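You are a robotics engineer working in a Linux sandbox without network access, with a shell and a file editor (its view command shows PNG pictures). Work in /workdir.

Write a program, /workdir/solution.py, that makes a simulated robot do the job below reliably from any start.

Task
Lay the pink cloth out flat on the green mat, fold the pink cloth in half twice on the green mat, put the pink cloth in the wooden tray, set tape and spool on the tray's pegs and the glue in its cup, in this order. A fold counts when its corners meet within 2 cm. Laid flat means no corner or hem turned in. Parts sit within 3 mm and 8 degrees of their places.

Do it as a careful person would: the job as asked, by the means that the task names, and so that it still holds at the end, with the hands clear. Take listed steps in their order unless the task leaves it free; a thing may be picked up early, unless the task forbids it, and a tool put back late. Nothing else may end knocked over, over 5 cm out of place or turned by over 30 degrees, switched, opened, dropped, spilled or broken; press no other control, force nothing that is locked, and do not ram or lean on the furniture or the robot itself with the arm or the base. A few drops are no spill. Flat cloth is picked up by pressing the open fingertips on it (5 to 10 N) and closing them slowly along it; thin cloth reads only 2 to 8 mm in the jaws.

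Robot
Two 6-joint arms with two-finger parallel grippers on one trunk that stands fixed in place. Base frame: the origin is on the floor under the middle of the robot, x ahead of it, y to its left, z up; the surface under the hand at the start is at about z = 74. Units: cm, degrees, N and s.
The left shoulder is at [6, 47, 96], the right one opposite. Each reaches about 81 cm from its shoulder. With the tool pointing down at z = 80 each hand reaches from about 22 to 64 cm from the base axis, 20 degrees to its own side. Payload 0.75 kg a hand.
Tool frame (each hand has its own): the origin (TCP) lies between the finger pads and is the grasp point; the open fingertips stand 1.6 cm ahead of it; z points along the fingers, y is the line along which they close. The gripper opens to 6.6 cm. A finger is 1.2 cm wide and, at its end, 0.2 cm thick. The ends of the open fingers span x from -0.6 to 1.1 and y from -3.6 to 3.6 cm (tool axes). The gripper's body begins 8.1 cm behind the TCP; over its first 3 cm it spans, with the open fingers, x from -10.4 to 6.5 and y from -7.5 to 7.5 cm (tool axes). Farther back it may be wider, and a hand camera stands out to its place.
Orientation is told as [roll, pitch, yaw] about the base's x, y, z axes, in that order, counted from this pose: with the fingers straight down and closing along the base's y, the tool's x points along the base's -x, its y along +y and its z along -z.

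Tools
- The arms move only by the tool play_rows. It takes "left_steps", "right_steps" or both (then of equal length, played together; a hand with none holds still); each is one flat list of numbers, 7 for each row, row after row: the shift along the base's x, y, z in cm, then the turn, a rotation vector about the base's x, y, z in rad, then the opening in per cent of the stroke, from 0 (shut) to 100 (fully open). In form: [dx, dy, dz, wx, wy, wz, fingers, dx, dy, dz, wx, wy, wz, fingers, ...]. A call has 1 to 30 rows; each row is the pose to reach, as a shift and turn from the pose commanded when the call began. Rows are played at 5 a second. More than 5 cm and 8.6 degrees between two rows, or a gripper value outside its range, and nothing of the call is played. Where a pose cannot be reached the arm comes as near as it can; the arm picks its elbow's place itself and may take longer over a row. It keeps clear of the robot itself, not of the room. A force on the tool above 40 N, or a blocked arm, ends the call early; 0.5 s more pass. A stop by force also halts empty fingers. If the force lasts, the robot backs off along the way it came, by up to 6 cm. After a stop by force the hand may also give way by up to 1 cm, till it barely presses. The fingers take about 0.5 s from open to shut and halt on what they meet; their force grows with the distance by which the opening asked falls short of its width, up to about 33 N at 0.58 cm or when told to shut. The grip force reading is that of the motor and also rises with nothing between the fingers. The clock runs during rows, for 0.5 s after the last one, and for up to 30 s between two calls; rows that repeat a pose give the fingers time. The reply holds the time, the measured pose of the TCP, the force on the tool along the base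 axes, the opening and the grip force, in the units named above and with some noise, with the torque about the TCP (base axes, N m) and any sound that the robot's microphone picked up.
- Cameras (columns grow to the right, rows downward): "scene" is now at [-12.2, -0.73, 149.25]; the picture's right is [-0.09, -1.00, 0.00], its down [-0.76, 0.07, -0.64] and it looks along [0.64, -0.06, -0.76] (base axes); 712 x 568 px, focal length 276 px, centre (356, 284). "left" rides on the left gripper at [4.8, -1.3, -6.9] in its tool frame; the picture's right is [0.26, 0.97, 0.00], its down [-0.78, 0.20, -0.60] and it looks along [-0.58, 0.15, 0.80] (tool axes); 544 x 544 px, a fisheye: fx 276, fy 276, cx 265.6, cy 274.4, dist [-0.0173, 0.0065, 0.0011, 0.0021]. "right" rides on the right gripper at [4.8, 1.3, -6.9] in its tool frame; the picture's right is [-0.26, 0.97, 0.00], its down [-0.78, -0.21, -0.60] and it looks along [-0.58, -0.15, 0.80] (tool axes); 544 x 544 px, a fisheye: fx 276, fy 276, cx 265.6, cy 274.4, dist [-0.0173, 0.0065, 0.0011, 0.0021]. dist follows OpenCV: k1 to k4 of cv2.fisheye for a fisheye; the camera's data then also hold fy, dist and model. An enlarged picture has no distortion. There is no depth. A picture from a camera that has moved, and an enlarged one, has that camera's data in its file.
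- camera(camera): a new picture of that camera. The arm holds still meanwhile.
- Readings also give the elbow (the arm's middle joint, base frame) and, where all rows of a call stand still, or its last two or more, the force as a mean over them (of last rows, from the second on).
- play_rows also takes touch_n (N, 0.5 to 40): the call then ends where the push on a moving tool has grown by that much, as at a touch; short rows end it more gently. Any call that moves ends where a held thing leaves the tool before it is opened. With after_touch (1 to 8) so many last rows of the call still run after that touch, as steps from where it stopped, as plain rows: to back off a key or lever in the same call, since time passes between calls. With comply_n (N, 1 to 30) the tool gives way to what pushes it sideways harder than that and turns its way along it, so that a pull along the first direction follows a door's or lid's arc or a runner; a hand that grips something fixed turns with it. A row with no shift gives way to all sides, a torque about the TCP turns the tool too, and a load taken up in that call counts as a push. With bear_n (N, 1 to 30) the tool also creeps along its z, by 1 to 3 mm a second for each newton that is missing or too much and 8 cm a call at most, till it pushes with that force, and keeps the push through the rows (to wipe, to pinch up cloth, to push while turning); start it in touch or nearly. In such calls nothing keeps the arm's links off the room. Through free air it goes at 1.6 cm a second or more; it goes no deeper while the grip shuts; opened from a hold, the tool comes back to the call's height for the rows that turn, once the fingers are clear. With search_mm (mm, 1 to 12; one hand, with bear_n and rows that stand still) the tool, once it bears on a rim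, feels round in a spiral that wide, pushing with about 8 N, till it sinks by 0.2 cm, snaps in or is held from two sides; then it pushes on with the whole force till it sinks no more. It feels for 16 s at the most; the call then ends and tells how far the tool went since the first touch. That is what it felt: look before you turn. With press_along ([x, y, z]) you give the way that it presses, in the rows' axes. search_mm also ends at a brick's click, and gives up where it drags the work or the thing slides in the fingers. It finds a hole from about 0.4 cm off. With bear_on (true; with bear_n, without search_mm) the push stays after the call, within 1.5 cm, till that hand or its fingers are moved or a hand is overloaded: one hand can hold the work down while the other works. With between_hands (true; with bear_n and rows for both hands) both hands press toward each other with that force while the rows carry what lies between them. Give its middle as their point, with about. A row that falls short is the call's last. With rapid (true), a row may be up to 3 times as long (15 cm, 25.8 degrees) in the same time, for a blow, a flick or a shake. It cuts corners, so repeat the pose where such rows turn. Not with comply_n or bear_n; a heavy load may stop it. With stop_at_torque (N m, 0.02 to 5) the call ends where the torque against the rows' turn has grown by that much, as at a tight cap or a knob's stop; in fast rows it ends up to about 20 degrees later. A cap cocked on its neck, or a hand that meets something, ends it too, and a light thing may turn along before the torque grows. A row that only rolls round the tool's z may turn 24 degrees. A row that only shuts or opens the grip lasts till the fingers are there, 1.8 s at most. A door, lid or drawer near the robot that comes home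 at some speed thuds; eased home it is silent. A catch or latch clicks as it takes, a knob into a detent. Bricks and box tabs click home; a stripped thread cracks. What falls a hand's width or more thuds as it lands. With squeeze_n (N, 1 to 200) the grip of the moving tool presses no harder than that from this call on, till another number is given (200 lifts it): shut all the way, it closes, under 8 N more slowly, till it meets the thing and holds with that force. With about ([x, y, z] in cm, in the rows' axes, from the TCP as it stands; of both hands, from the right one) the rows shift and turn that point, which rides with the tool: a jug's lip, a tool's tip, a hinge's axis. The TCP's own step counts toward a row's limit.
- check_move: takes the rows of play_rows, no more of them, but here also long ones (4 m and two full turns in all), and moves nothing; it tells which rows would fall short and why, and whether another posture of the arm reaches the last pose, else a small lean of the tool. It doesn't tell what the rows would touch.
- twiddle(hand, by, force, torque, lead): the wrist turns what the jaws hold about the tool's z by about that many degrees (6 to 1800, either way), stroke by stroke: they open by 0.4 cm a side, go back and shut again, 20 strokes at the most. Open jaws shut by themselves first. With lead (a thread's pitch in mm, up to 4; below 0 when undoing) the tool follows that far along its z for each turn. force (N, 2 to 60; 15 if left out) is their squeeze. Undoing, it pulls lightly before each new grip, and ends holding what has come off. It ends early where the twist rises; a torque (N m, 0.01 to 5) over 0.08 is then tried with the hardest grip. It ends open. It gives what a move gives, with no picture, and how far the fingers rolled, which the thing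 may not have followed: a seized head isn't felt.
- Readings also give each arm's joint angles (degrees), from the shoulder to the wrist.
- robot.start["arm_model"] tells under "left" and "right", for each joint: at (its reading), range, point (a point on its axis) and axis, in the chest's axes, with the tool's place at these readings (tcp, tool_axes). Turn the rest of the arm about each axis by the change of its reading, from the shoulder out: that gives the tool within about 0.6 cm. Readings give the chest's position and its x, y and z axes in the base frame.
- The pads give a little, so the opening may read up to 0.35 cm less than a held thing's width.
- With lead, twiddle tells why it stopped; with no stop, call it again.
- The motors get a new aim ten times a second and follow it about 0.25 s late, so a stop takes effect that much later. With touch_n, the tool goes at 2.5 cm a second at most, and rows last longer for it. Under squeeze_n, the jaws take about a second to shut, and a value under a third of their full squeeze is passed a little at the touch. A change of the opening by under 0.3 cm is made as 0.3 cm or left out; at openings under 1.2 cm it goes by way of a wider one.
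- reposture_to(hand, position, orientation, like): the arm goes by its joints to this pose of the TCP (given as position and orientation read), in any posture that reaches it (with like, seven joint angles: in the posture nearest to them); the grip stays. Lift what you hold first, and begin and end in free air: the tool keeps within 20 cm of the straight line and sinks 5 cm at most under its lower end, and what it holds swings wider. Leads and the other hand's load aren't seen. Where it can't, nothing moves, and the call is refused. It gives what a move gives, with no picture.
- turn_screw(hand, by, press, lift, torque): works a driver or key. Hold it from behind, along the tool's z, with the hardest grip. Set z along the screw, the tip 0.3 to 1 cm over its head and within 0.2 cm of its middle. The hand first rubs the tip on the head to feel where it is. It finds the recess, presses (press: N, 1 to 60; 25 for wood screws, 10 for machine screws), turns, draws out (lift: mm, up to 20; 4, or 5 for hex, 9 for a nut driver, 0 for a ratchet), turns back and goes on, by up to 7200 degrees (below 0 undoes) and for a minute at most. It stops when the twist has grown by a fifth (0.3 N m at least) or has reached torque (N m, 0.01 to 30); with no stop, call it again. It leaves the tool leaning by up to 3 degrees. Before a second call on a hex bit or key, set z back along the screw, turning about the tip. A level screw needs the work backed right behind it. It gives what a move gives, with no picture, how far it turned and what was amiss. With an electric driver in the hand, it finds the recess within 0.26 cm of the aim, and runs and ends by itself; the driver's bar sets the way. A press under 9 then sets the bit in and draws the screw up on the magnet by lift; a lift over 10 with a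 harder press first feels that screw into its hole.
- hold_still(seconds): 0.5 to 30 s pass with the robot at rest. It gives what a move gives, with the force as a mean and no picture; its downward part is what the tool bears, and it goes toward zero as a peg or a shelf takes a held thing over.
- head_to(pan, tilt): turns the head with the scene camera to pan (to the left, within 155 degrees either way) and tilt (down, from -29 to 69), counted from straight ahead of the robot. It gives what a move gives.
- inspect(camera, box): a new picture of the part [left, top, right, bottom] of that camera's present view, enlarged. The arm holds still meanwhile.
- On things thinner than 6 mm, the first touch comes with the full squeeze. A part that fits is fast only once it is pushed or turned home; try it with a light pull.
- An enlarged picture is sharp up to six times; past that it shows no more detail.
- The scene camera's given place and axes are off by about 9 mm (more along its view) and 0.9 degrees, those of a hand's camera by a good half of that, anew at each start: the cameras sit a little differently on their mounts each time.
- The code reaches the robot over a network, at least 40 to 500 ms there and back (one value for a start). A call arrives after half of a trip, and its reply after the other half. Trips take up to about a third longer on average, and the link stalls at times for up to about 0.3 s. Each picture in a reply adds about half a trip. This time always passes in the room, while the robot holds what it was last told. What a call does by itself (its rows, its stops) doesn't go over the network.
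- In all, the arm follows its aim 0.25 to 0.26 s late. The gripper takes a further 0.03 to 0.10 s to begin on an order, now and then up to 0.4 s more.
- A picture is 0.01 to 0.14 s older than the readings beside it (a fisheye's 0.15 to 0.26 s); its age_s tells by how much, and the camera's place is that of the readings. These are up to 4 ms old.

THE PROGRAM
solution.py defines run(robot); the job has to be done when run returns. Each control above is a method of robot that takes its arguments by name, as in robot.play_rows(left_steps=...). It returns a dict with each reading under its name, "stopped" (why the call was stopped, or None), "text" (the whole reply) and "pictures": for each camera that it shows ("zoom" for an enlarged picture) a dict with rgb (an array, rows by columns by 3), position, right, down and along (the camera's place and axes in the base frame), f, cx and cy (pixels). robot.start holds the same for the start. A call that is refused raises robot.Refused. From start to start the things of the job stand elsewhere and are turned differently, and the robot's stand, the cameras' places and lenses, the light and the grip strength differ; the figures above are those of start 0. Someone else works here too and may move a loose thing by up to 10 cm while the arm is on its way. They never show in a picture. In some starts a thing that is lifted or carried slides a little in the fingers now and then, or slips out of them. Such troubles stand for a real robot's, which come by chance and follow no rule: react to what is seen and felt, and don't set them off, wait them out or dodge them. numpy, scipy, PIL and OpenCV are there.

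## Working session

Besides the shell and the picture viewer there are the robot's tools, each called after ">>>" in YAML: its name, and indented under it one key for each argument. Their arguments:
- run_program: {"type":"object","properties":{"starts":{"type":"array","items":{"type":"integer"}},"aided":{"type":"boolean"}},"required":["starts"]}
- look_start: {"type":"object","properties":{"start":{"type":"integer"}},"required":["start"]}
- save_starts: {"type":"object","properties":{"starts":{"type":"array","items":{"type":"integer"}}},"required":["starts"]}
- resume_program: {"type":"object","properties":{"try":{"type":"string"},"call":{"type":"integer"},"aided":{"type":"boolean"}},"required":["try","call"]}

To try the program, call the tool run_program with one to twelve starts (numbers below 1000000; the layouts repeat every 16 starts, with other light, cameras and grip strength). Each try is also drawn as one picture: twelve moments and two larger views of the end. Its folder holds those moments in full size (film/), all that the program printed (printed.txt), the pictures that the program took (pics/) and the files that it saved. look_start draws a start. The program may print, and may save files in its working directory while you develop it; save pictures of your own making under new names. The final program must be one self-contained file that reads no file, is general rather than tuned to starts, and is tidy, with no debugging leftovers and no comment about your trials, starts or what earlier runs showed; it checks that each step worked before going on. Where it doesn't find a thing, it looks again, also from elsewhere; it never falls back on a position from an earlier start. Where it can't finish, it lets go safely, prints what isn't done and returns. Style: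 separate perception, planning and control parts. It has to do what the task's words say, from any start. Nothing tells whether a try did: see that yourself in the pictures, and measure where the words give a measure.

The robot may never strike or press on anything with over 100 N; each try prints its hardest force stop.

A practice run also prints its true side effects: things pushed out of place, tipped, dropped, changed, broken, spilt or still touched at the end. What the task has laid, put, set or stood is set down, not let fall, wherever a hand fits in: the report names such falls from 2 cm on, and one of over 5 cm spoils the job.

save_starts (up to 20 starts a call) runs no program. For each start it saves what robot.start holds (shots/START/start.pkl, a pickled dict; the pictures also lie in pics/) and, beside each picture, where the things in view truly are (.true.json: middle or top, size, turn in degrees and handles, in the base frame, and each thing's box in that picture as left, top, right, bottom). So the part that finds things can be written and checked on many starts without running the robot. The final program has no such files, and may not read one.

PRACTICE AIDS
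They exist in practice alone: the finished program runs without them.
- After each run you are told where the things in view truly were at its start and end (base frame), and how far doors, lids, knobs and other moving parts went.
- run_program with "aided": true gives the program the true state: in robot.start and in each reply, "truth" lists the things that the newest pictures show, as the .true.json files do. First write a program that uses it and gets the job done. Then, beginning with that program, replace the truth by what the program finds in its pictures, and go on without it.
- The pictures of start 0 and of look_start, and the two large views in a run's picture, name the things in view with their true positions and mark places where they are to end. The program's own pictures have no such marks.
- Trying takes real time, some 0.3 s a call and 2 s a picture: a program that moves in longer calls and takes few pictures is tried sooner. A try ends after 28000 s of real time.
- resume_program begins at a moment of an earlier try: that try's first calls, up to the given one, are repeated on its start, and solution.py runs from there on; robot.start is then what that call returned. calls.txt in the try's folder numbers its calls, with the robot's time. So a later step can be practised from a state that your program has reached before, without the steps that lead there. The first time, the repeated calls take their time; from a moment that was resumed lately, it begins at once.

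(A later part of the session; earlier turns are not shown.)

```bash
cd /workdir; cat dev/harness.py dev/hooks.py dev/brief.py dev/mock.py dev/t7.py dev/load.py dev/t8.py dev/last.sh
```

```text
# ======================================================================== dev harness
import time as _time, pickle as _pickle, traceback as _tb, os as _os, glob as _glob
np.set_printoptions(precision=1, suppress=True, linewidth=250)
_log = open("log.txt", "a")
_T0 = _time.time()
_S = {"t": 0.0, "n": 0, "call": 0, "pic": 0}
_print = print
_START = _os.getcwd().split("start")[-1]
def print(*a):
    _log.write("[%d %.0fs] " % (_S["call"], _S["t"]) + " ".join("%.2f" % x if isinstance(x, float) else str(x) for x in a) + "\n"); _log.flush()
class _Robot:
    def __init__(s, r): s._r = r; s.start = r.start; s.Refused = r.Refused
    def __getattr__(s, n):
        f = getattr(s._r, n)
        def g(**k):
            r = f(**k); _S["call"] += 1; _S["t"] = r.get("t", _S["t"])
            if r.get("stopped"): print("   STOP", r["stopped"])
            if n == "play_rows":
                x = [l for l in r["text"].split("\n") if not l.startswith(("left", "right", "chest", "head", "t:", "stop"))]
                if x: print("   TEXT", x)
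            if r.get("pictures"):
                _S["truth"] = r.get("truth") or []
            return r
        return g
def _truth(name):
    x = [t for t in _S.get("truth", []) if t["name"] == name]
    return x[-1] if x else None
def _save(name, rgb):
    _S["n"] += 1; n = "d%03d_%s.jpg" % (_S["n"], name); cv2.imwrite(n, np.ascontiguousarray(rgb[..., ::-1]), [1, 88]); return n
def _wrap(owner, name, after=None, before=None):
    if not (name in owner if isinstance(owner, dict) else hasattr(owner, name)): return
    f = owner[name] if isinstance(owner, dict) else getattr(owner, name)
    def g(*a, **k):
        if before: before(*a, **k)
        r = f(*a, **k)
        if after: after(r, *a, **k)
        return r
    if isinstance(owner, dict): owner[name] = g
    else: setattr(owner, name, g)
def _dump(rig, path="state.pkl"):
    _pickle.dump(dict(arms={s: a.__dict__ for s, a in rig.arms.items()}, mat=tuple(rig.mat), scene=rig.scene.__dict__, shift=_S.get("shift", 0), empty=getattr(rig, "empty", None)), open(path, "wb"))
def _restore(robot, run):
    d = _pickle.load(open("/workdir/runs/%s_start%s/state.pkl" % (run, _START), "rb"))
    rig = Rig.__new__(Rig); rig.robot = robot; rig.reply = robot.hold_still(seconds=0.5); rig.arms = {}
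    for s in SIDES:
        rig.arms[s] = Arm.__new__(Arm); rig.arms[s].__dict__.update(d["arms"][s])
    rig.mat = Frame(*d["mat"]); rig.scene = View.__new__(View); rig.scene.__dict__.update(d["scene"]); _S["shift"] = d["shift"]
    rig.empty = d.get("empty") or {s: 0.0 for s in SIDES}
    rig.lag = {s: np.zeros(6) for s in SIDES}; rig.opening = {s: rig.width(s) if rig.width(s) > 1.0 else 0.0 for s in SIDES}; rig.aim = {}
    for s in SIDES:
        rig.opening[s] = min(rig.opening[s], STROKE); p, R = rig.pose(s); rig.aim[s] = Place(p, bearing(R[:, 1]) - 90.0)
    _S["rig"] = rig
    return rig
def _draw(o, view, centre, half):
    if half == 36.0: return
    top = TopView(view, o.middle if o else centre, 27 if not o or o.area > 400 else 16, MAT_Z + .3, .12 if not o or o.area > 400 else .071)
    im = top.rgb.copy()
    if o:
        for c in o.corners():
            cv2.line(im, *[tuple(top.to_pixels(p).round().astype(int).tolist()) for p in (c.xy, c.xy + 1.5 * c.inward)], (0, 0, 255), 1)
    t = _truth("pink cloth")
    if t:
        for i, c in enumerate(t["own_corners"]):
            u = top.to_pixels(np.array(c[:2]) + _S.get("shift", 0)).round().astype(int).tolist(); cv2.circle(im, u, 4, (255, 255, 0), 1); cv2.putText(im, str(i), (u[0] + 5, u[1]), 0, .4, (255, 255, 0))
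    name = _save("scene", im); _S["im"] = (top, im, name)
    print("  look", name, o and "cover %.2f" % (o.area / CLOTH ** 2), t and t["own_corners"], t and t["lies_open"])
_wrap(globals(), "find_cloth", lambda o, view, centre, half, *a, **k: _draw(o, view, centre, half))
def _mark(w, outline, places, opening, *a, **k):
    top, im, name = _S["im"]
    for p in places.values():
        for k in (1, -1): cv2.circle(im, top.to_pixels(p.p[:2] + k * toward(p.heading + 90.0) * opening / 2).round().astype(int).tolist(), 3, (0, 255, 255), -1)
    cv2.imwrite(name, np.ascontiguousarray(im[..., ::-1]))
_wrap(ClothHands, "hover", None, _mark)
def _cal_after(r, rig):
    t = _truth("green mat"); _S["rig"] = rig
    if t: _S["shift"] = rig.mat.origin - t["top"][:2]
    print("calibrated", rig.mat, _S.get("shift"), [len(a.sightings) for a in rig.arms.values()], getattr(rig, "empty", None)); _dump(rig)
_wrap(Rig, "calibrate", _cal_after)
if _os.path.exists("/workdir/dev/hooks.py"): exec(open("/workdir/dev/hooks.py").read())
_run = run
def run(robot):
    try: _run(_Robot(robot))
    except Exception: print(_tb.format_exc()); _print("EXC", _tb.format_exc()[-200:])
    if "rig" in _S: _dump(_S["rig"])
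    print("real time %.0f" % (_time.time() - _T0))
np.set_printoptions(precision=2, suppress=True, linewidth=250)
def _tc():
    t = _truth("pink cloth"); return t and np.array(t["own_corners"]) + at(_S.get("shift", np.zeros(2)), -74.3)
_wrap(ClothHands, "take", lambda r, w, o, places, **k: print("  take", [(s, p.p[:2], round(p.heading), round(p.tilt)) for s, p in places.items()], "->", r, [w.rig.width(s) for s in SIDES]))
_wrap(Pair, "stretch", lambda r, p, most: print("   stretched %.1f -> %.1f" % (_S["span"], p.span)), lambda p, most: _S.update(span=p.span))
def _stage(w, *a, _n=""):
    if _S["t"] > globals().get("_LIMIT", 1e9) and _n in ("find_diagonal", "lay_from_end"): raise SystemError("time")
    print("STAGE", _n, [w.rig.width(s) for s in SIDES])
for _c, _ns in ((Spreader, "find_diagonal trail lay_out lay_from_end pull"), (Folder, "fold_once turn_strip take_open_corners take_crease_end turn_over"), (Stower, "take_packet draw_into fetch"), (Setter, "run")):
    for _n in _ns.split(): _wrap(_c, _n, None, lambda w, *a, _n=_n: _stage(w, _n=_n))
_wrap(globals(), "plan_pull", lambda r, *a: print("   slides", r))
_wrap(globals(), "reachable_ends", lambda r, o, *a: print("   ends", [round(e.facing) for e in r], "hems", [(round(wrap(bearing(h.second.xy - h.first.xy) - 90.0)), round(h.doubt, 1)) for h in find_hems(o)[:4]]))
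def _shape(s): return "cover %.3f sides %s diag %s dents %s cham %s ext %.1f mid %s" % (s.cover, s.sides, s.diagonals, s.dents, s.chamfers, s.extent, s.corners.mean(0))
def _flat_after(r, w, s):
    c = _tc(); x = ""
    if c is not None:
        i = [int(np.argmin(np.linalg.norm(c[:, :2] - p, axis=1))) for p in s.corners]; c = c[i]; _S["order"] = i
        x = "TRUE open %s sides %s z %s err %s" % (_truth("pink cloth")["lies_open"], np.linalg.norm(c - np.roll(c, -1, 0), axis=1).round(1), c[:, 2].round(1), (s.corners - c[:, :2]).round(1).tolist())
    if s.cover > 0.6: print("  flat?", r, "flaw %.2f" % s.flaw_as_open(), _shape(s), x)
_wrap(Spreader, "is_flat", _flat_after)
def _fold_after(r, s, folds):
    c = _tc(); x = ""
    if c is not None:
        c = c[_S.get("order", [0, 1, 2, 3])]; d = np.linalg.norm(c[:, None] - c, axis=2)
        x = "TRUE gap %.1f" % (np.sort(d, 1)[:, 1].max() if folds == 1 else d.max()) + " far-near L %s R %s" % ((c[0] - c[1]).round(1), (c[3] - c[2]).round(1)) + (" L-R %s" % ((c[0] + c[1] - c[2] - c[3]) / 2).round(1) if folds == 2 else "")
    print("  folded?", folds, "flaw %.2f" % r, _shape(s), x)
_wrap(Sheet, "flaw_as_folded", _fold_after)
def _zoom(w, *a):
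    if not globals().get("_ZOOM"): return
    o = find_cloth(w.rig.table_view(np.array([47.0, -12.0]), (25.0, 45.0)), np.array([47.0, -12.0]), 36.0)
    if o: _save("zoom", w.rig.table_view(o.middle, np.ptp(o.points, axis=0) / 2 + 2.0, 1.0).rgb)
for _c, _n in ((Folder, "fold_once"), (Folder, "turn_over")): _wrap(_c, _n, lambda r, w, *a: _zoom(w))
_wrap(Stower, "is_stowed", lambda r, w, *a: print("STOWED", r))
_PN = {'tape': 'narrow green tape roll', 'spool': 'copper wire spool', 'glue': 'small white glue bottle'}
def _show_part(view, part, foot, axis, text):
    t = _truth(_PN[part.name]); im = view.rgb.copy(); lean = Rotation.align_vectors([axis], [UP])[0].as_matrix()
    for u in view.pixels(foot + rings_seen(part, part.rims, (view.p - foot) @ lean, 24)[0] @ lean.T): cv2.circle(im, u.round().astype(int).tolist(), 1, (255, 0, 255), -1)
    if _S.get("tray"):
        for u in view.pixels(np.array([at(_S["tray"].to_base(p), TRAY_Z) for p in [(TRAY_NEAR, y) for y in range(-12, 13)] + [(x, y) for x in range(-21, -12) for y in (-12.5, 12.5)]])): cv2.circle(im, u.round().astype(int).tolist(), 1, (0, 255, 255), -1)
    print("   fit", part.name, _save(part.name, im), text, "axis", np.degrees(axis[:2]), "local", _S.get("tray") and _S["tray"].to_local(foot) - part.seat, "z %.2f" % foot[2], "truth", t and (t["centre"], t["tilt"]))
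_wrap(globals(), "fit_part", lambda r, view, part, foot, axes, spread: view.lens is not None and spread is not UPRIGHT and _show_part(view, part, r[0], r[1], "moved %s share %.2f" % (r[0] - foot, r[2])))
_wrap(globals(), "refit_part", lambda r, view, part, e: _show_part(view, part, e if r is None else r, UP, "refit %s" % (None if r is None else r - e)))
def _tray_after(r, view, tray):
    if r: _S["tray"] = r
    if view.lens is not None: print("   tray", r and (r.origin - tray.origin, round(r.yaw - tray.yaw, 2)))
_wrap(globals(), "fit_tray", _tray_after)
_wrap(Setter, "survey", lambda r, w: print("SURVEY", [(p.name, w.tray.to_local(f) - p.seat, _truth(_PN[p.name]) and (_truth(_PN[p.name])["centre"], _truth(_PN[p.name])["tilt"])) for p, f in r.items()]))
_wrap(Room, "grasp", lambda r, room, part, foot: print("  grasp", part.name, r, "clear %.2f" % room.hand_clearance(r, grasp_opening(part))))
_wrap(Setter, "pick", lambda r, w, *a: print("  picked", w.rig.width("right"), r))
_wrap(Setter, "insert", lambda r, w, *a: print("  inserted", r))
_wrap(Rig, "sink", lambda r, rig, side, *a, **k: print("     sink", r, rig.tips(side) - rig.aim[side].p, rig.reply[side + "_wrist_force"], rig.width(side)))
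import sys,re
for d in sys.argv[1:]:
    out=[]
    for l in open(d+'/log.txt'):
        l=l.strip()
        m=re.match(r'\[(\d+) (\d+)s\]\s+(.*)',l)
        if not m:
            if 'Error' in l: out.append('<'+l[:60]+'>')
            continue
        c,t,x=m.groups()
        if x.startswith('look'):
            p=x.split(); last=f"{p[1][1:4]}:{p[3] if len(p)>3 else ''}"
            if '-q' not in sys.argv: out.append(last)
        elif x.startswith('take'):
            out.append(''.join(re.findall(r"\('(.)",x)).upper()+('+' if '-> True' in x else '-'+x[x.rfind('['):].replace(' ','')))
        elif x.startswith('STAGE'):
            n=x.split()[1]; out.append((f"\n  [{c} {t}s] " if n in('find_diagonal','lay_from_end','fold_once','take_packet','run') else '')+{'find_diagonal':'HEAP','lay_from_end':'END','take_open_corners':'arch','take_crease_end':'crease','turn_over':'flip','turn_strip':'rot','run':'PARTS'}.get(n,n))
        elif x.startswith('flat?'): g=re.search(r'TRUE.*sides \[([^\]]*)\]',x); out.append('FLAT='+x.split()[3]+x.split()[1][0]+(g and '(%.1f)'%min(map(float,g.group(1).split())) or ''))
        elif x.startswith('folded?'): g=re.search(r'gap ([\d.]+)',x); out.append('F%s=%s(%s)'%(x.split()[1],x.split()[3],g and g.group(1)))
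        elif x.startswith(('STOP','spreading','start','stow','sett','gave','folding','STOWED')): out.append('<'+x[:70]+'>')
        elif x.startswith('inserted'): out.append('ins'+x.split()[1][0])
        elif x.startswith('real'): out.append(f'end {t}s')
    print('==',d,' '.join(out))
exec(open('/workdir/dev/load.py').read())
class Mock:
    """Perfect arms and a flat polygon for cloth."""
    class Refused(Exception): pass
    def __init__(s, n):
        s.start=pickle.load(open(f'/workdir/shots/{n}/start.pkl','rb')); s.arms={h:Arm(h,s.start) for h in SIDES}
        s.pose={h:s.arms[h].read_pose(s.start) for h in SIDES}; s.w={h:6.6 for h in SIDES}; s.t=0; s.poly=None; s.worst={}; s.taut=29
    def reply(s):
        r={'stopped':None,'t':s.t,'text':''}
        for h in SIDES:
            p,R=s.pose[h]; r[h+'_position']=p; r[h+'_orientation']=Rotation.from_matrix(R@TOOL_DOWN).as_euler('xyz',degrees=True); r[h+'_width']=max(s.w[h],0.2); r[h+'_wrist_force']=[0,0,0]
        return r
    def hold_still(s,seconds): return s.reply()
    def play_rows(s,left_steps=None,right_steps=None,bear_n=None,press_along=None,**k):
        for h,rows in (('left',left_steps),('right',right_steps)):
            if rows is None: continue
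            rows=np.reshape(rows,(-1,7)); assert len(rows)<=30; p0,R0=s.pose[h]; a=s.arms[h]
            for r in rows:
                p,R=p0+r[:3],turn_by(r[3:6])@R0; assert norm(p-s.pose[h][0])<=5 and norm(turn_vector(R@s.pose[h][1].T))<=np.radians(8.6) and 0<=r[6]<=100
                q=a.inverse(p,R); miss=norm(a.forward(q)[0]-p); q=np.degrees(q)
                if miss>0.5 or abs(q[4])>120 or q[4]<3 or abs(q[3])>100 or q[1]<-20 or q[1]>100: s.worst[(h,*np.round(p/5)*5)]=(round(miss,1),q.round())
                s.pose[h]=(p,R); s.w[h]=r[6]*.066
            if press_along is not None and press_along[1]:
                d=norm(s.pose['left'][0]-s.pose['right'][0]); s.pose[h]=(s.pose[h][0]+np.array(press_along)*np.clip(s.taut-d,0,4.5),s.pose[h][1])
        s.t+=len(left_steps or right_steps)/7*.2+.7
        return s.reply()
    def render(s,d):
        v=View(d); h,w=v.rgb.shape[:2]; g=v.on_level(np.mgrid[:w,:h].T,CLOTH_Z)
        m=cv2.fillPoly(np.zeros((1200,2000),np.uint8),[((np.array(s.poly)+[0,100])*10).round().astype(int)[:,::-1]],1)
        m=cv2.remap(m,(g[...,1]*10+1000).astype(np.float32),(g[...,0]*10).astype(np.float32),0)
        return dict(d,rgb=np.where(m[...,None]>0,[240,120,150],[90,90,90]).astype(np.uint8))
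    def camera(s,camera):
        d=dict(s.start['pictures'][camera])
        if camera!='scene':
            a=s.arms[camera]; p,R=s.pose[camera]; C=R@a.mount_R; d.update(position=p+R@a.mount_p,right=C[:,0],down=C[:,1],along=C[:,2])
        return {'pictures':{camera:s.render(d)}}
    def inspect(s,camera,box): return {'pictures':{'zoom':s.camera(camera)['pictures'][camera]}}
def mock_rig(n):
    m=Mock(n); rig=Rig(m); rig.mat=find_mat(rig.scene); return m,rig
def square(c,h=17.5,hy=None): return [[c[0]+i*h,c[1]+j*(hy or h)] for i,j in ((1,1),(-1,1),(-1,-1),(1,-1))]
exec(open('/workdir/dev/mock.py').read())
import traceback
for n in (0,3):
    m,rig=mock_rig(n); rig.scene=View(m.start['pictures']['scene'])
    print(rig.mat)
    m.poly=square((46,-8))
    sp=Spreader(rig); sp.run(); sheet=Sheet(sp.look(),rig.mat); print(sheet.sides, sheet.flaw_as_open())
    def attempt(f,*a):
        try: r=f(*a); print(f.__name__,'ok',m.t, m.worst); m.worst={}; return r
        except (Trouble,Spoilt) as t: print(f.__name__,'TROUBLE',t)
        except Exception: traceback.print_exc()
    o=sp.look(); ends=reachable_ends(o,rig.arms); print([e.facing for e in ends])
    for e in ends[:2]: attempt(sp.lay_from_end,o,e); rig.fingers(SIDES,6.0)
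    m.poly=square((46,30),8); 
    attempt(sp.take_one_of,'left',sp.look(),lambda o: spots_beside(o,heap_corners(o),3.5))
    m.poly=[[62,20],[45,12],[34,-6],[50,0]]
    k=attempt(sp.find_diagonal,sp.look()); attempt(sp.lay_out,k); sp.put_down()
    m.poly=square((46,-8))
    f=Folder(rig,1.0)
    attempt(f.fold_once,sheet)
    m.poly=square((43.5,-5.5),8.75,17.5); strip=Sheet(f.look(),rig.mat); print(strip.flaw_as_folded(1))
    attempt(f.turn_strip,strip,np.array([45.5,-3]))
    m.poly=square((45.5,-3),17.5,8.75); strip=Sheet(f.look(),rig.mat); print(strip.flaw_as_folded(1))
    attempt(f.fold_again,strip)
    m.poly=square((45,-3),8.75); p=Sheet(f.look(),rig.mat); print(p.flaw_as_folded(2))
    s=Stower(rig); attempt(s.take_packet,p)
    rig.find_tray=lambda park=True: Frame(rig.mat.to_base([7,-37]),rig.mat.yaw)
    attempt(s.draw_into,rig.find_tray()); attempt(s.fetch,p.outline,rig.find_tray())
import glob,json,pickle,cv2,numpy as np
exec(''.join(open(f).read() for f in sorted(glob.glob('/workdir/src/*.py'))))
np.set_printoptions(precision=2,suppress=True,linewidth=200)
def pic(path):
    d=json.load(open(path[:-4]+'.json')); d['rgb']=cv2.imread(path)[...,::-1]; return d
def save(path,rgb): cv2.imwrite(path,np.ascontiguousarray(rgb[...,::-1]))
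def state(folder):
    d=pickle.load(open(folder+'/state.pkl','rb')); arms={}
    for s in SIDES: arms[s]=Arm.__new__(Arm); arms[s].__dict__.update(d['arms'][s])
    sc=View.__new__(View); sc.__dict__.update(d['scene'])
    return arms,Frame(*d['mat']),sc,d['shift']
exec(open('/workdir/dev/load.py').read())
import re,sys,os
def cases(run):
    """(name, view, true corners) for each logged look"""
    arms,mat,sc,shift=state(run); n=0; call_pic={}
    pics=sorted(glob.glob(run+'/pics/*_zoom.png')); calls=[l.split() for l in open(run+'/calls.txt') if l.strip()]
    ins=[int(c[0]) for c in calls if c[-1]=='inspect']
    call_pic=dict(zip(ins,pics))
    for l in open(run+'/log.txt'):
        m=re.match(r'\[(\d+) \d+s\]   look (d\d+)_scene.jpg cover \S+ (\[\[.*\]\])',l)
        if m: yield run[5:]+m.group(2),View(pic(call_pic[int(m.group(1))])).posed(sc.p,sc.R),np.array(eval(m.group(3)))+at(shift,0),arms,mat
def rough(top):
    g=np.log(top.rgb.astype(np.float32)[...,1:].mean(2)+10.0)
    m=cloth_mask(top.rgb).astype(np.float32); m=cv2.erode(m,disc(7))
    s=2.0
    b=cv2.GaussianBlur(g*m,(0,0),s)/np.maximum(cv2.GaussianBlur(m,(0,0),s),1e-3)
    gy,gx=np.gradient(b,top.cell)
    return np.hypot(gx,gy)*m
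if __name__=='__main__':
    ims=[]
    want={0:[1,3,4,5,14,15,16,17],1:[1,3,7,12,13,14],2:[1,3,4,5],3:[1,4,6,18],4:[1,3,5,6,7,8,19,20],5:[2,4,5,15,16,17]}
    for s,ks in want.items():
        for name,v,c,arms,mat in cases('runs/114_start%d'%s):
            if int(name[-3:]) not in ks: continue
            o=find_cloth(v,np.array([47.,12.]),60.); top=TopView(v,o.middle,20,CLOTH_Z); r=rough(top)
            im=top.rgb.copy(); a=np.clip((r-0.03)/0.12,0,1)[...,None]; im=(im*(1-a)+a*np.array([0,0,160])).astype(np.uint8)
            for p in c: cv2.circle(im,top.to_pixels(p).round().astype(int).tolist(),5,(255,255,0),2)
            cv2.putText(im,name[4:],(3,14),0,.55,(255,255,0)); ims.append(cv2.resize(im,(222,222),interpolation=cv2.INTER_AREA))
    while len(ims)%9: ims.append(0*ims[0])
    save('/tmp/a.png',np.vstack([np.hstack(ims[i:i+9]) for i in range(0,len(ims),9)]))
#!/bin/bash
# usage: last.sh N [cols] [width] [pattern]  - logs of the last N runs and a montage of their pictures
cd /workdir; date +%H:%M; n=${1:-1}; rs=$(ls -d runs/* | tail -$n)
for r in $rs; do echo "== $r"; grep -v "   pull \[" $r/log.txt | cut -c1-${W:-250}; done
rm -f /tmp/m.png; f=""; for r in $rs; do f="$f $(ls $r/d*${4:-}*.jpg 2>/dev/null)"; done
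python3 dev/mont.py /tmp/m.png ${2:-4} ${3:-400} $f
```

```bash
cd /workdir; cat src/30*.py; ls runs | tail -20; ls runs/115*; cat runs/115*/log.txt | tail -40
```

```text
# ======================================================================== perception: tray and parts

TRAY_Z = 74.5                    # its floor, and the plate with the pegs and the cup
TRAY_RIM_Z = 76.6
TRAY_HALF = 12.5                 # the tray's frame lies in the middle of its box
TRAY_NEAR = -21.5
UPRIGHT = (0.4, 0.4, 0.01, 0.001, 0.001)     # how a standing part may differ from its guess


class Part(NamedTuple):
    """A round part. Rings are (radius, height over the foot); those on top are seen whole."""
    name: str
    radius: float
    height: float
    colour: tuple
    painted: tuple               # rings that show the colour
    bare: tuple                  # rings that do not
    rims: tuple                  # rings that show as edges
    flank: tuple                 # radius and heights of the side whose outline shows
    grip: float                  # height of the fingertips over the foot
    squeeze: float
    seat: tuple                  # its place in the tray's frame
    lip: float                   # height of its peg or cup


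PARTS = (
    Part("tape", 2.7, 1.6, ((48, 74), 70, 28), ((1.8, 1.6), (2.3, 1.6)), ((1.0, 1.6), (3.3, 1.6)),
         ((1.33, 1.6), (2.7, 1.6), (2.7, 0.0)), (2.7, 0.3, 1.3), 0.35, 20.0, (-17.3, 8.2), 1.85),
    Part("spool", 1.9, 4.0, ((3, 14), 115, 25), ((1.75, 0.6), (1.75, 1.3), (1.75, 2.0)), ((1.3, 4.0), (2.7, 0.0)),
         ((0.52, 4.0), (1.9, 4.0), (1.9, 0.0), (1.75, 0.25)), (1.75, 0.5, 2.8), 0.6, 40.0, (-17.32, 0.0), 3.0),
    Part("glue", 1.7, 9.4, ((104, 122), 110, 35), ((1.7, 2.7), (1.7, 3.4), (1.7, 4.1)), ((1.7, 1.2), (1.7, 5.5)),
         ((1.7, 0.05), (1.7, 2.2), (1.7, 4.6), (0.95, 6.5), (0.22, 9.4)), (1.7, 0.4, 5.6), 3.0, 18.0, (-17.3, -8.0), 1.9),
)


def nearest_edges(view, image, points, ways, reach):
    """Across each model edge, the picture's strongest edge within reach: its pixel, normal and clarity."""
    pixels = view.pixels(points)
    ways = view.pixels(points + 0.01 * ways) - pixels
    normals = ways[:, ::-1] * [1, -1] / np.maximum(np.linalg.norm(ways, axis=1, keepdims=True), 1e-9)
    steps = np.arange(-reach - 1.0, reach + 1.1, 0.25)
    lines = (pixels[:, None] + steps[:, None] * normals[:, None]).astype(np.float32)
    profiles = cv2.remap(image, lines[..., 0], lines[..., 1], cv2.INTER_CUBIC, borderMode=cv2.BORDER_REPLICATE)
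    contrast = np.linalg.norm(profiles[:, 8:] - profiles[:, :-8], axis=2)
    best = (np.sqrt(contrast) * np.exp(-0.3 * (steps[4:-4] / reach) ** 2)).argmax(1)
    clarity = np.clip(contrast.max(1) / (profiles.mean((1, 2)) + 30.0) / 0.15 - 0.3, 0.0, 1.0)
    return pixels + steps[4:-4][best, None] * normals, normals, clarity * view.shows(points)


def fit_edges(view, edges, start, spread, reaches):
    """Moves a model until its edges lie on the picture's.

    edges(x) gives points on the model's edges and the edges' directions. spread is how far each
    parameter is expected to be from start. Returns the parameters and the share of points that fit.
    """
    image = cv2.GaussianBlur(view.rgb.astype(np.float32), (0, 0), 0.8)
    x = np.array(start, float)
    for reach in reaches:
        targets, normals, weights = nearest_edges(view, image, *edges(x), reach)

        def misfit(x):
            miss = ((view.pixels(edges(x)[0]) - targets) * normals).sum(1) * 3.0 / reach
            return np.r_[weights * np.sign(miss) * np.sqrt(np.log1p(miss ** 2)), (x - start) / spread]

        x = least_squares(misfit, x, x_scale=spread, max_nfev=12).x
    points, ways = edges(x)
    targets, _, weights = nearest_edges(view, image, points, ways, 9)
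    fitting = (np.linalg.norm(view.pixels(points) - targets, axis=1) < 2.2) & (weights > 0.2)
    return x, fitting.sum() / max(view.shows(points).sum(), 0.4 * len(points))


def segment(a, b, count):
    return np.linspace(a, b, count), np.tile(unit(np.subtract(b, a)), (count, 1))


def joined(pieces):
    return tuple(np.concatenate(column, -2) for column in zip(*pieces))


def fit_tray(view, tray):
    """The tray's frame from the edges of its plate, or None."""
    ends = [np.array([TRAY_NEAR, side * TRAY_HALF, TRAY_Z]) for side in (1, -1)]
    points, ways = joined([segment(*ends, 50)] + [segment(end, end + [8.0, 0.0, 0.0], 25) for end in ends])

    def edges(x):
        return points @ turn("z", x[2]).T + at(x, 0.0), ways @ turn("z", x[2]).T

    x, share = fit_edges(view, edges, np.r_[tray.origin, tray.yaw], np.array([1.0, 1.0, 2.0]), (14, 7, 3))
    return Frame(x[:2], x[2]) if share > 0.55 else None


def find_tray(view, centre):
    top = TopView(view, centre, 40.0, TRAY_Z, 0.15)
    contour = largest_contour(cv2.morphologyEx(colour_mask(top.rgb, (13, 28), 50, 70), cv2.MORPH_OPEN, disc(5)))
    if contour is None or cv2.contourArea(contour) * top.cell ** 2 < 200.0:
        return None
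    edge = top.to_base(contour[:, 0]).astype(np.float32)
    box = cv2.boxPoints(cv2.minAreaRect(edge))
    axes = Frame(np.zeros(2), wrap(bearing(box[1] - box[0]), 90.0))
    local = axes.to_local(edge)
    left = local[:, 1].max()
    near = np.percentile(local[local[:, 0] < local[:, 0].min() + 4.0, 0], 30)
    rough = Frame(axes.to_base([near - TRAY_NEAR, left - TRAY_HALF]), axes.yaw)
    return fit_tray(view, fit_tray(view, rough) or rough)


def rings_seen(part, rings, eye, count):
    """Points and directions on what an eye sees of these rings; eye is taken from the part's foot."""
    facing = np.arctan2(eye[..., 1], eye[..., 0])[..., None]
    distance = np.maximum(np.hypot(eye[..., 0], eye[..., 1]), 1e-6)[..., None]
    pieces = []
    for radius, z in rings:
        half = 3.05 if z == part.height else 0.9 * np.arccos(np.minimum(radius / distance, 0.95))
        angles = facing + half * np.linspace(-1.0, 1.0, count)
        out = np.stack([np.cos(angles), np.sin(angles), np.zeros_like(angles)], -1)
        pieces.append((radius * out + z * UP, np.cross(UP, out)))
    return joined(pieces)


def colour_score(view, part, feet):
    """How well the part's colour shows where it would if the part stood at each of these feet, up to 1."""
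    mask = colour_mask(view.rgb, *part.colour)

    def share(rings):
        return view.sample(mask, feet[:, None] + rings_seen(part, rings, view.p - feet, 7)[0]).mean(1)

    return share(part.painted) - 1.5 * share(part.bare)


def fit_part(view, part, foot, axes, spread):
    """The foot and the axis of a part from its edges, and the share of them that fit.

    The part may shift along the three axes and lean about the first two, by about spread (cm, rad).
    """
    aslant = norm((view.p - foot)[:2]) > part.radius + 1.2
    rims = [rim for rim in part.rims if aslant or rim[1] > part.height / 2]

    def pose(x):
        lean = turn_by(axes[:, :2] @ x[3:])
        return foot + axes @ x[:3] + part.grip * (UP - lean @ UP), lean

    def edges(x):
        place, lean = pose(x)
        eye = (view.p - place) @ lean
        radius, low, high = part.flank
        graze = math.degrees(math.acos(min(radius / norm(eye[:2]), 0.95)))
        sides = [radius * toward(bearing(eye) + way * graze) for way in (1, -1) if aslant]
        points, ways = joined([rings_seen(part, rims, eye, 24)] + [segment(at(s, low), at(s, high), 8) for s in sides])
        return place + points @ lean.T, ways @ lean.T

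    x, share = fit_edges(view, edges, np.zeros(5), np.array(spread), (12, 7, 4))
    place, lean = pose(x)
    return place, lean @ UP, share


def refit_part(view, part, expected):
    """The foot of an upright part that stands within a centimetre or so of this one, or None."""
    shifts = [np.zeros(3)] + [at(0.8 * toward(angle), 0.0) for angle in range(0, 360, 60)]
    fits = [fit_part(view, part, expected + shift, np.eye(3), UPRIGHT) for shift in shifts]
    foot, _, share = max(fits, key=lambda fit: fit[2])
    return foot if share > 0.35 and norm(foot - expected) < 1.8 else None


def find_part(view, part, centre, half, z=TABLE_Z):
    """The foot of a part that stands upright at this level within a square, or None."""
    steps = np.arange(-half, half, max(half / 80.0, 0.1))
    feet = np.array([[centre[0] + x, centre[1] + y, z] for x in steps for y in steps])
    scores = colour_score(view, part, feet)
    if scores.max() < 0.5:
        return None
    best = (scores > scores.max() - 0.12) & (np.linalg.norm(feet - feet[scores.argmax()], axis=1) < 1.5)
    foot, _, share = fit_part(view, part, feet[best].mean(0), np.eye(3), UPRIGHT)
    return foot if share > 0.35 else None
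102_start7
103_start7
104_start7
105_start7
106_start7
107_start7
108_start7
109_start7
110_start7
111_start7
112_start7
113_start7
114_start0
114_start1
114_start2
114_start3
114_start4
114_start5
115_start7
116_start7
calls.txt
d001_scene.jpg
d002_wide.jpg
d003_hv.jpg
d004_hv.jpg
d005_hv.jpg
d006_hv.jpg
d007_hv.jpg
d008_hv.jpg
d009_scene.jpg
d010_zoom.jpg
d011_scene.jpg
film
film.png
log.txt
pics
printed.txt
solution.py
state.pkl
[1 152s] 049 arches(w)
[2 152s]   look d001_scene.jpg cover 0.98 [[27.6, 11.0, 74.5], [62.9, 11.0, 74.3], [62.8, -24.1, 74.6], [28.7, -23.4, 74.3]] 0.98
[2 152s] corner errors [[-0.8, -0.2], [0.2, -0.2], [-0.2, -0.6], [0.7, 0.2]]
[6 169s] X {'left': np.float64(5.739472456370534), 'right': np.float64(6.067021760408941)}
[9 177s] before [array([ 0.02, -0.01,  0.13]), array([0.03, 0.02, 0.22])]
[10 177s]   TC arches far-near L [33.8 -0.1 -0.4] R [33.3 -1.2  0. ] near-tips [array([-5.4, -0.1, -1.7]), array([-6.1,  1. , -2.2])] far [61.55 12.79  0.  ] [ 61.45 -22.61   0.  ] [4.16, 4.21]
[14 180s]   TC in far-near L [33.  -0.1  0. ] R [33.  -1.2  0. ] near-tips [array([-4.9,  3.9, -1.8]), array([-6.5, -2.2, -1.9])] far [61.45 12.79  0.  ] [ 61.45 -22.61   0.  ] [4.16, 4.16]
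[18 183s]   TC slid far-near L [34.6  0.7 -1.7] R [34.3 -2.  -1.3] near-tips [array([-2.4,  3.1, -0.7]), array([-2.4, -3. , -1. ])] far [61.45 12.79  0.  ] [ 61.45 -22.61   0.  ] [4.16, 4.21]
[21 186s]   TC shut far-near L [34.3  0.6 -2.2] R [34.5 -1.7 -1.5] near-tips [array([-2.4,  2.1,  1.3]), array([-3.1, -1.6,  0.5])] far [61.45 12.79  0.  ] [ 61.45 -22.61   0.  ] [0.18, 0.18]
[23 186s] STAGE turn_over [0.18, 0.18]
[25 191s]   look d009_scene.jpg cover 0.56 [[27.5, 8.6, 91.8], [53.2, 10.6, 74.3], [53.0, -24.1, 74.3], [27.2, -21.9, 91.4]] 0.76
[33 207s]   TC free far-near L [ 0.2  0.5 -0.7] R [ 1.  -0.5 -1.6] near-tips [array([ 19.3, -30.9, -28.1]), array([ 18.8,  21.4, -26.9])] far [52.65 12.49  0.  ] [ 52.95 -22.31   0.  ] [1.17, 1.17]
[34 207s]   look d011_scene.jpg cover 0.50 [[52.8, 10.1, 75.0], [53.0, 10.6, 74.3], [53.3, -24.2, 74.3], [52.3, -23.7, 75.9]] 0.51
[34 207s]   folded? 1 flaw 0.36 cover 0.497 sides [17.51 35.22 17.17 34.94] diag [38.68 39.58] dents [0.04 0.11 0.06 0.22] cham [0.36 0.51 0.11 0.51] ext 20.6 mid [44.14 -5.07] TRUE gap 2.0 far-near L [ 0.2  0.5 -0.7] R [ 1.  -0.5 -1.6]
[34 207s] real time 111
```

```bash
cd /workdir; python3 dev/brief.py runs/114_start*; python3 dev/t8.py
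```

```text
== runs/114_start0 001:0.26 
  [20 30s] HEAP L+ trail 002:0.31 003:0.32 R+ trail 004:0.36 L+ lay_out 005:0.46 R+ 006:0.68 007:0.72 FLAT=7.33F(17.8) 
  [60 156s] END LR-[0.23,0.0] <spreading: a side hem is not in the hand> 008:0.65 FLAT=10.98F(13.9) 
  [68 180s] END LR+ 009:0.46 pull 010:0.68 FLAT=14.07F(16.3) 
  [87 231s] END LR+ 011:0.38 pull 012:0.38 
  [101 265s] HEAP R+ trail 013:0.30 014:0.31 L+ trail 015:0.42 R+ lay_out 016:0.40 L+ 017:0.49 R+ 018:0.44 019:0.46 <SystemError: time> end 424s
== runs/114_start1 001:0.28 
  [20 24s] HEAP L+ trail 002:0.22 003:0.27 <spreading: the hand found no hold> 004:0.27 
  [34 60s] HEAP L-[0.0,6.2] 005:0.25 L+ trail 006:0.33 007:0.35 <STOP stopped in row 18 (right hand): the held thing left the tool; the> R+ trail 008:0.25 009:0.27 <spreading: the hand found no hold> 010:0.27 
  [68 141s] HEAP R+ trail 011:0.36 012:0.37 L+ trail 013:0.40 R+ lay_out 014:0.40 L+ 015:0.30 <spreading: the hand found no hold> 016:0.35 
  [109 268s] HEAP L+ trail 017:0.24 018:0.24 R+ trail 019:0.20 020:0.24 <spreading: the hand found no hold> 021:0.24 
  [134 331s] HEAP R+ trail 022:0.28 023:0.31 <spreading: the hand found no hold> 024:0.31 
  [148 362s] HEAP R+ trail 025:0.28 026:0.30 <spreading: the hand found no hold> 027:0.30 <SystemError: time> end 397s
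== runs/114_start2 001:0.32 
  [20 28s] HEAP L+ trail 002:0.51 003:0.51 R+ trail 004:0.32 L+ lay_out 005:0.50 006:0.54 
  [51 126s] END LR+ 007:0.63 pull 008:0.98 FLAT=0.64T(34.3) 009:0.98 
  [72 182s] fold_once LR+ 011:0.48 F1=1.62(2.3) <starting over with the cloth: the cloth does not lie true after 1 fold> 012:0.48 
  [90 225s] END LR+ 013:0.31 pull 014:0.31 
  [104 256s] HEAP R+ trail 015:0.27 016:0.28 L-[0.0,6.16] 017:0.28 L-[0.0,6.16] 018:0.27 L+ trail 019:0.31 R+ lay_out 020:0.28 L+ 021:0.19 R+ 022:0.28 023:0.31 <SystemError: time> end 455s
== runs/114_start3 001:0.24 
  [20 29s] HEAP L+ trail 002:0.16 003:0.29 <spreading: the hand found no hold> 004:0.29 
  [34 63s] HEAP L+ trail 005:0.25 006:0.27 <STOP stopped in row 17 (right hand): the held thing left the tool; the> R+ trail 007:0.13 008:0.17 <spreading: the hand found no hold> 009:0.17 
  [60 132s] HEAP R+ trail 010:0.16 011:0.20 <spreading: the hand found no hold> 012:0.20 
  [74 165s] HEAP R+ trail 013:0.16 014:0.19 <spreading: the hand found no hold> 015:0.19 
  [88 198s] HEAP R+ trail 016:0.21 017:0.23 <spreading: the hand found no hold> 018:0.23 
  [102 231s] HEAP R+ trail 019:0.28 020:0.29 L+ trail 021:0.21 022:0.26 <spreading: the hand found no hold> 023:0.26 
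  [127 295s] HEAP L+ trail 024:0.28 025:0.32 R+ trail 026:0.32 027:0.35 L+ trail 028:0.25 <spreading: the hand found no hold> 029:0.27 <SystemError: time> end 388s
== runs/114_start4 001:0.30 
  [20 24s] HEAP L+ trail 002:0.26 003:0.31 R+ trail 004:0.39 005:0.40 L+ trail 006:0.39 R+ lay_out 007:0.59 L+ 008:0.41 R+ 009:0.27 <STOP stopped in row 5 (left hand): the force on the tool passed its li> <spreading: stopped in row 5 (left hand): the force on the tool passed > 010:0.32 
  [83 201s] HEAP R+ trail 011:0.30 012:0.32 <spreading: the hand found no hold> 013:0.32 
  [97 236s] HEAP R+ trail 014:0.27 015:0.29 <spreading: the hand found no hold> 016:0.29 
  [111 271s] HEAP R+ trail 017:0.30 018:0.31 L+ trail 019:0.49 R+ lay_out 020:0.53 L+ 021:0.68 022:0.71 FLAT=8.10F(13.3) <SystemError: time> end 387s
== runs/114_start5 001:0.31 
  [20 28s] HEAP <spreading: the cloth has been moved> 002:0.31 
  [25 36s] HEAP L+ trail 003:0.34 004:0.37 R+ trail 005:0.38 L+ lay_out 006:0.70 007:0.72 FLAT=6.93F(17.8) 
  [56 125s] END LR+ 008:0.62 pull 009:0.99 FLAT=0.72T(34.7) 010:0.99 
  [77 177s] fold_once LR+ 012:0.47 F1=0.98(4.7) rot 013:0.50 F1=1.20(4.4) <starting over with the cloth: the cloth does not lie true after 1 fold> 014:0.50 
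  [102 235s] HEAP R+ trail 015:0.44 L+ lay_out 016:0.36 R+ 017:0.39 L+ 018:0.47 019:0.50 
  [141 352s] HEAP L+ trail 020:0.34 R+ lay_out 021:0.52 022:0.57 <SystemError: time> end 417s
```

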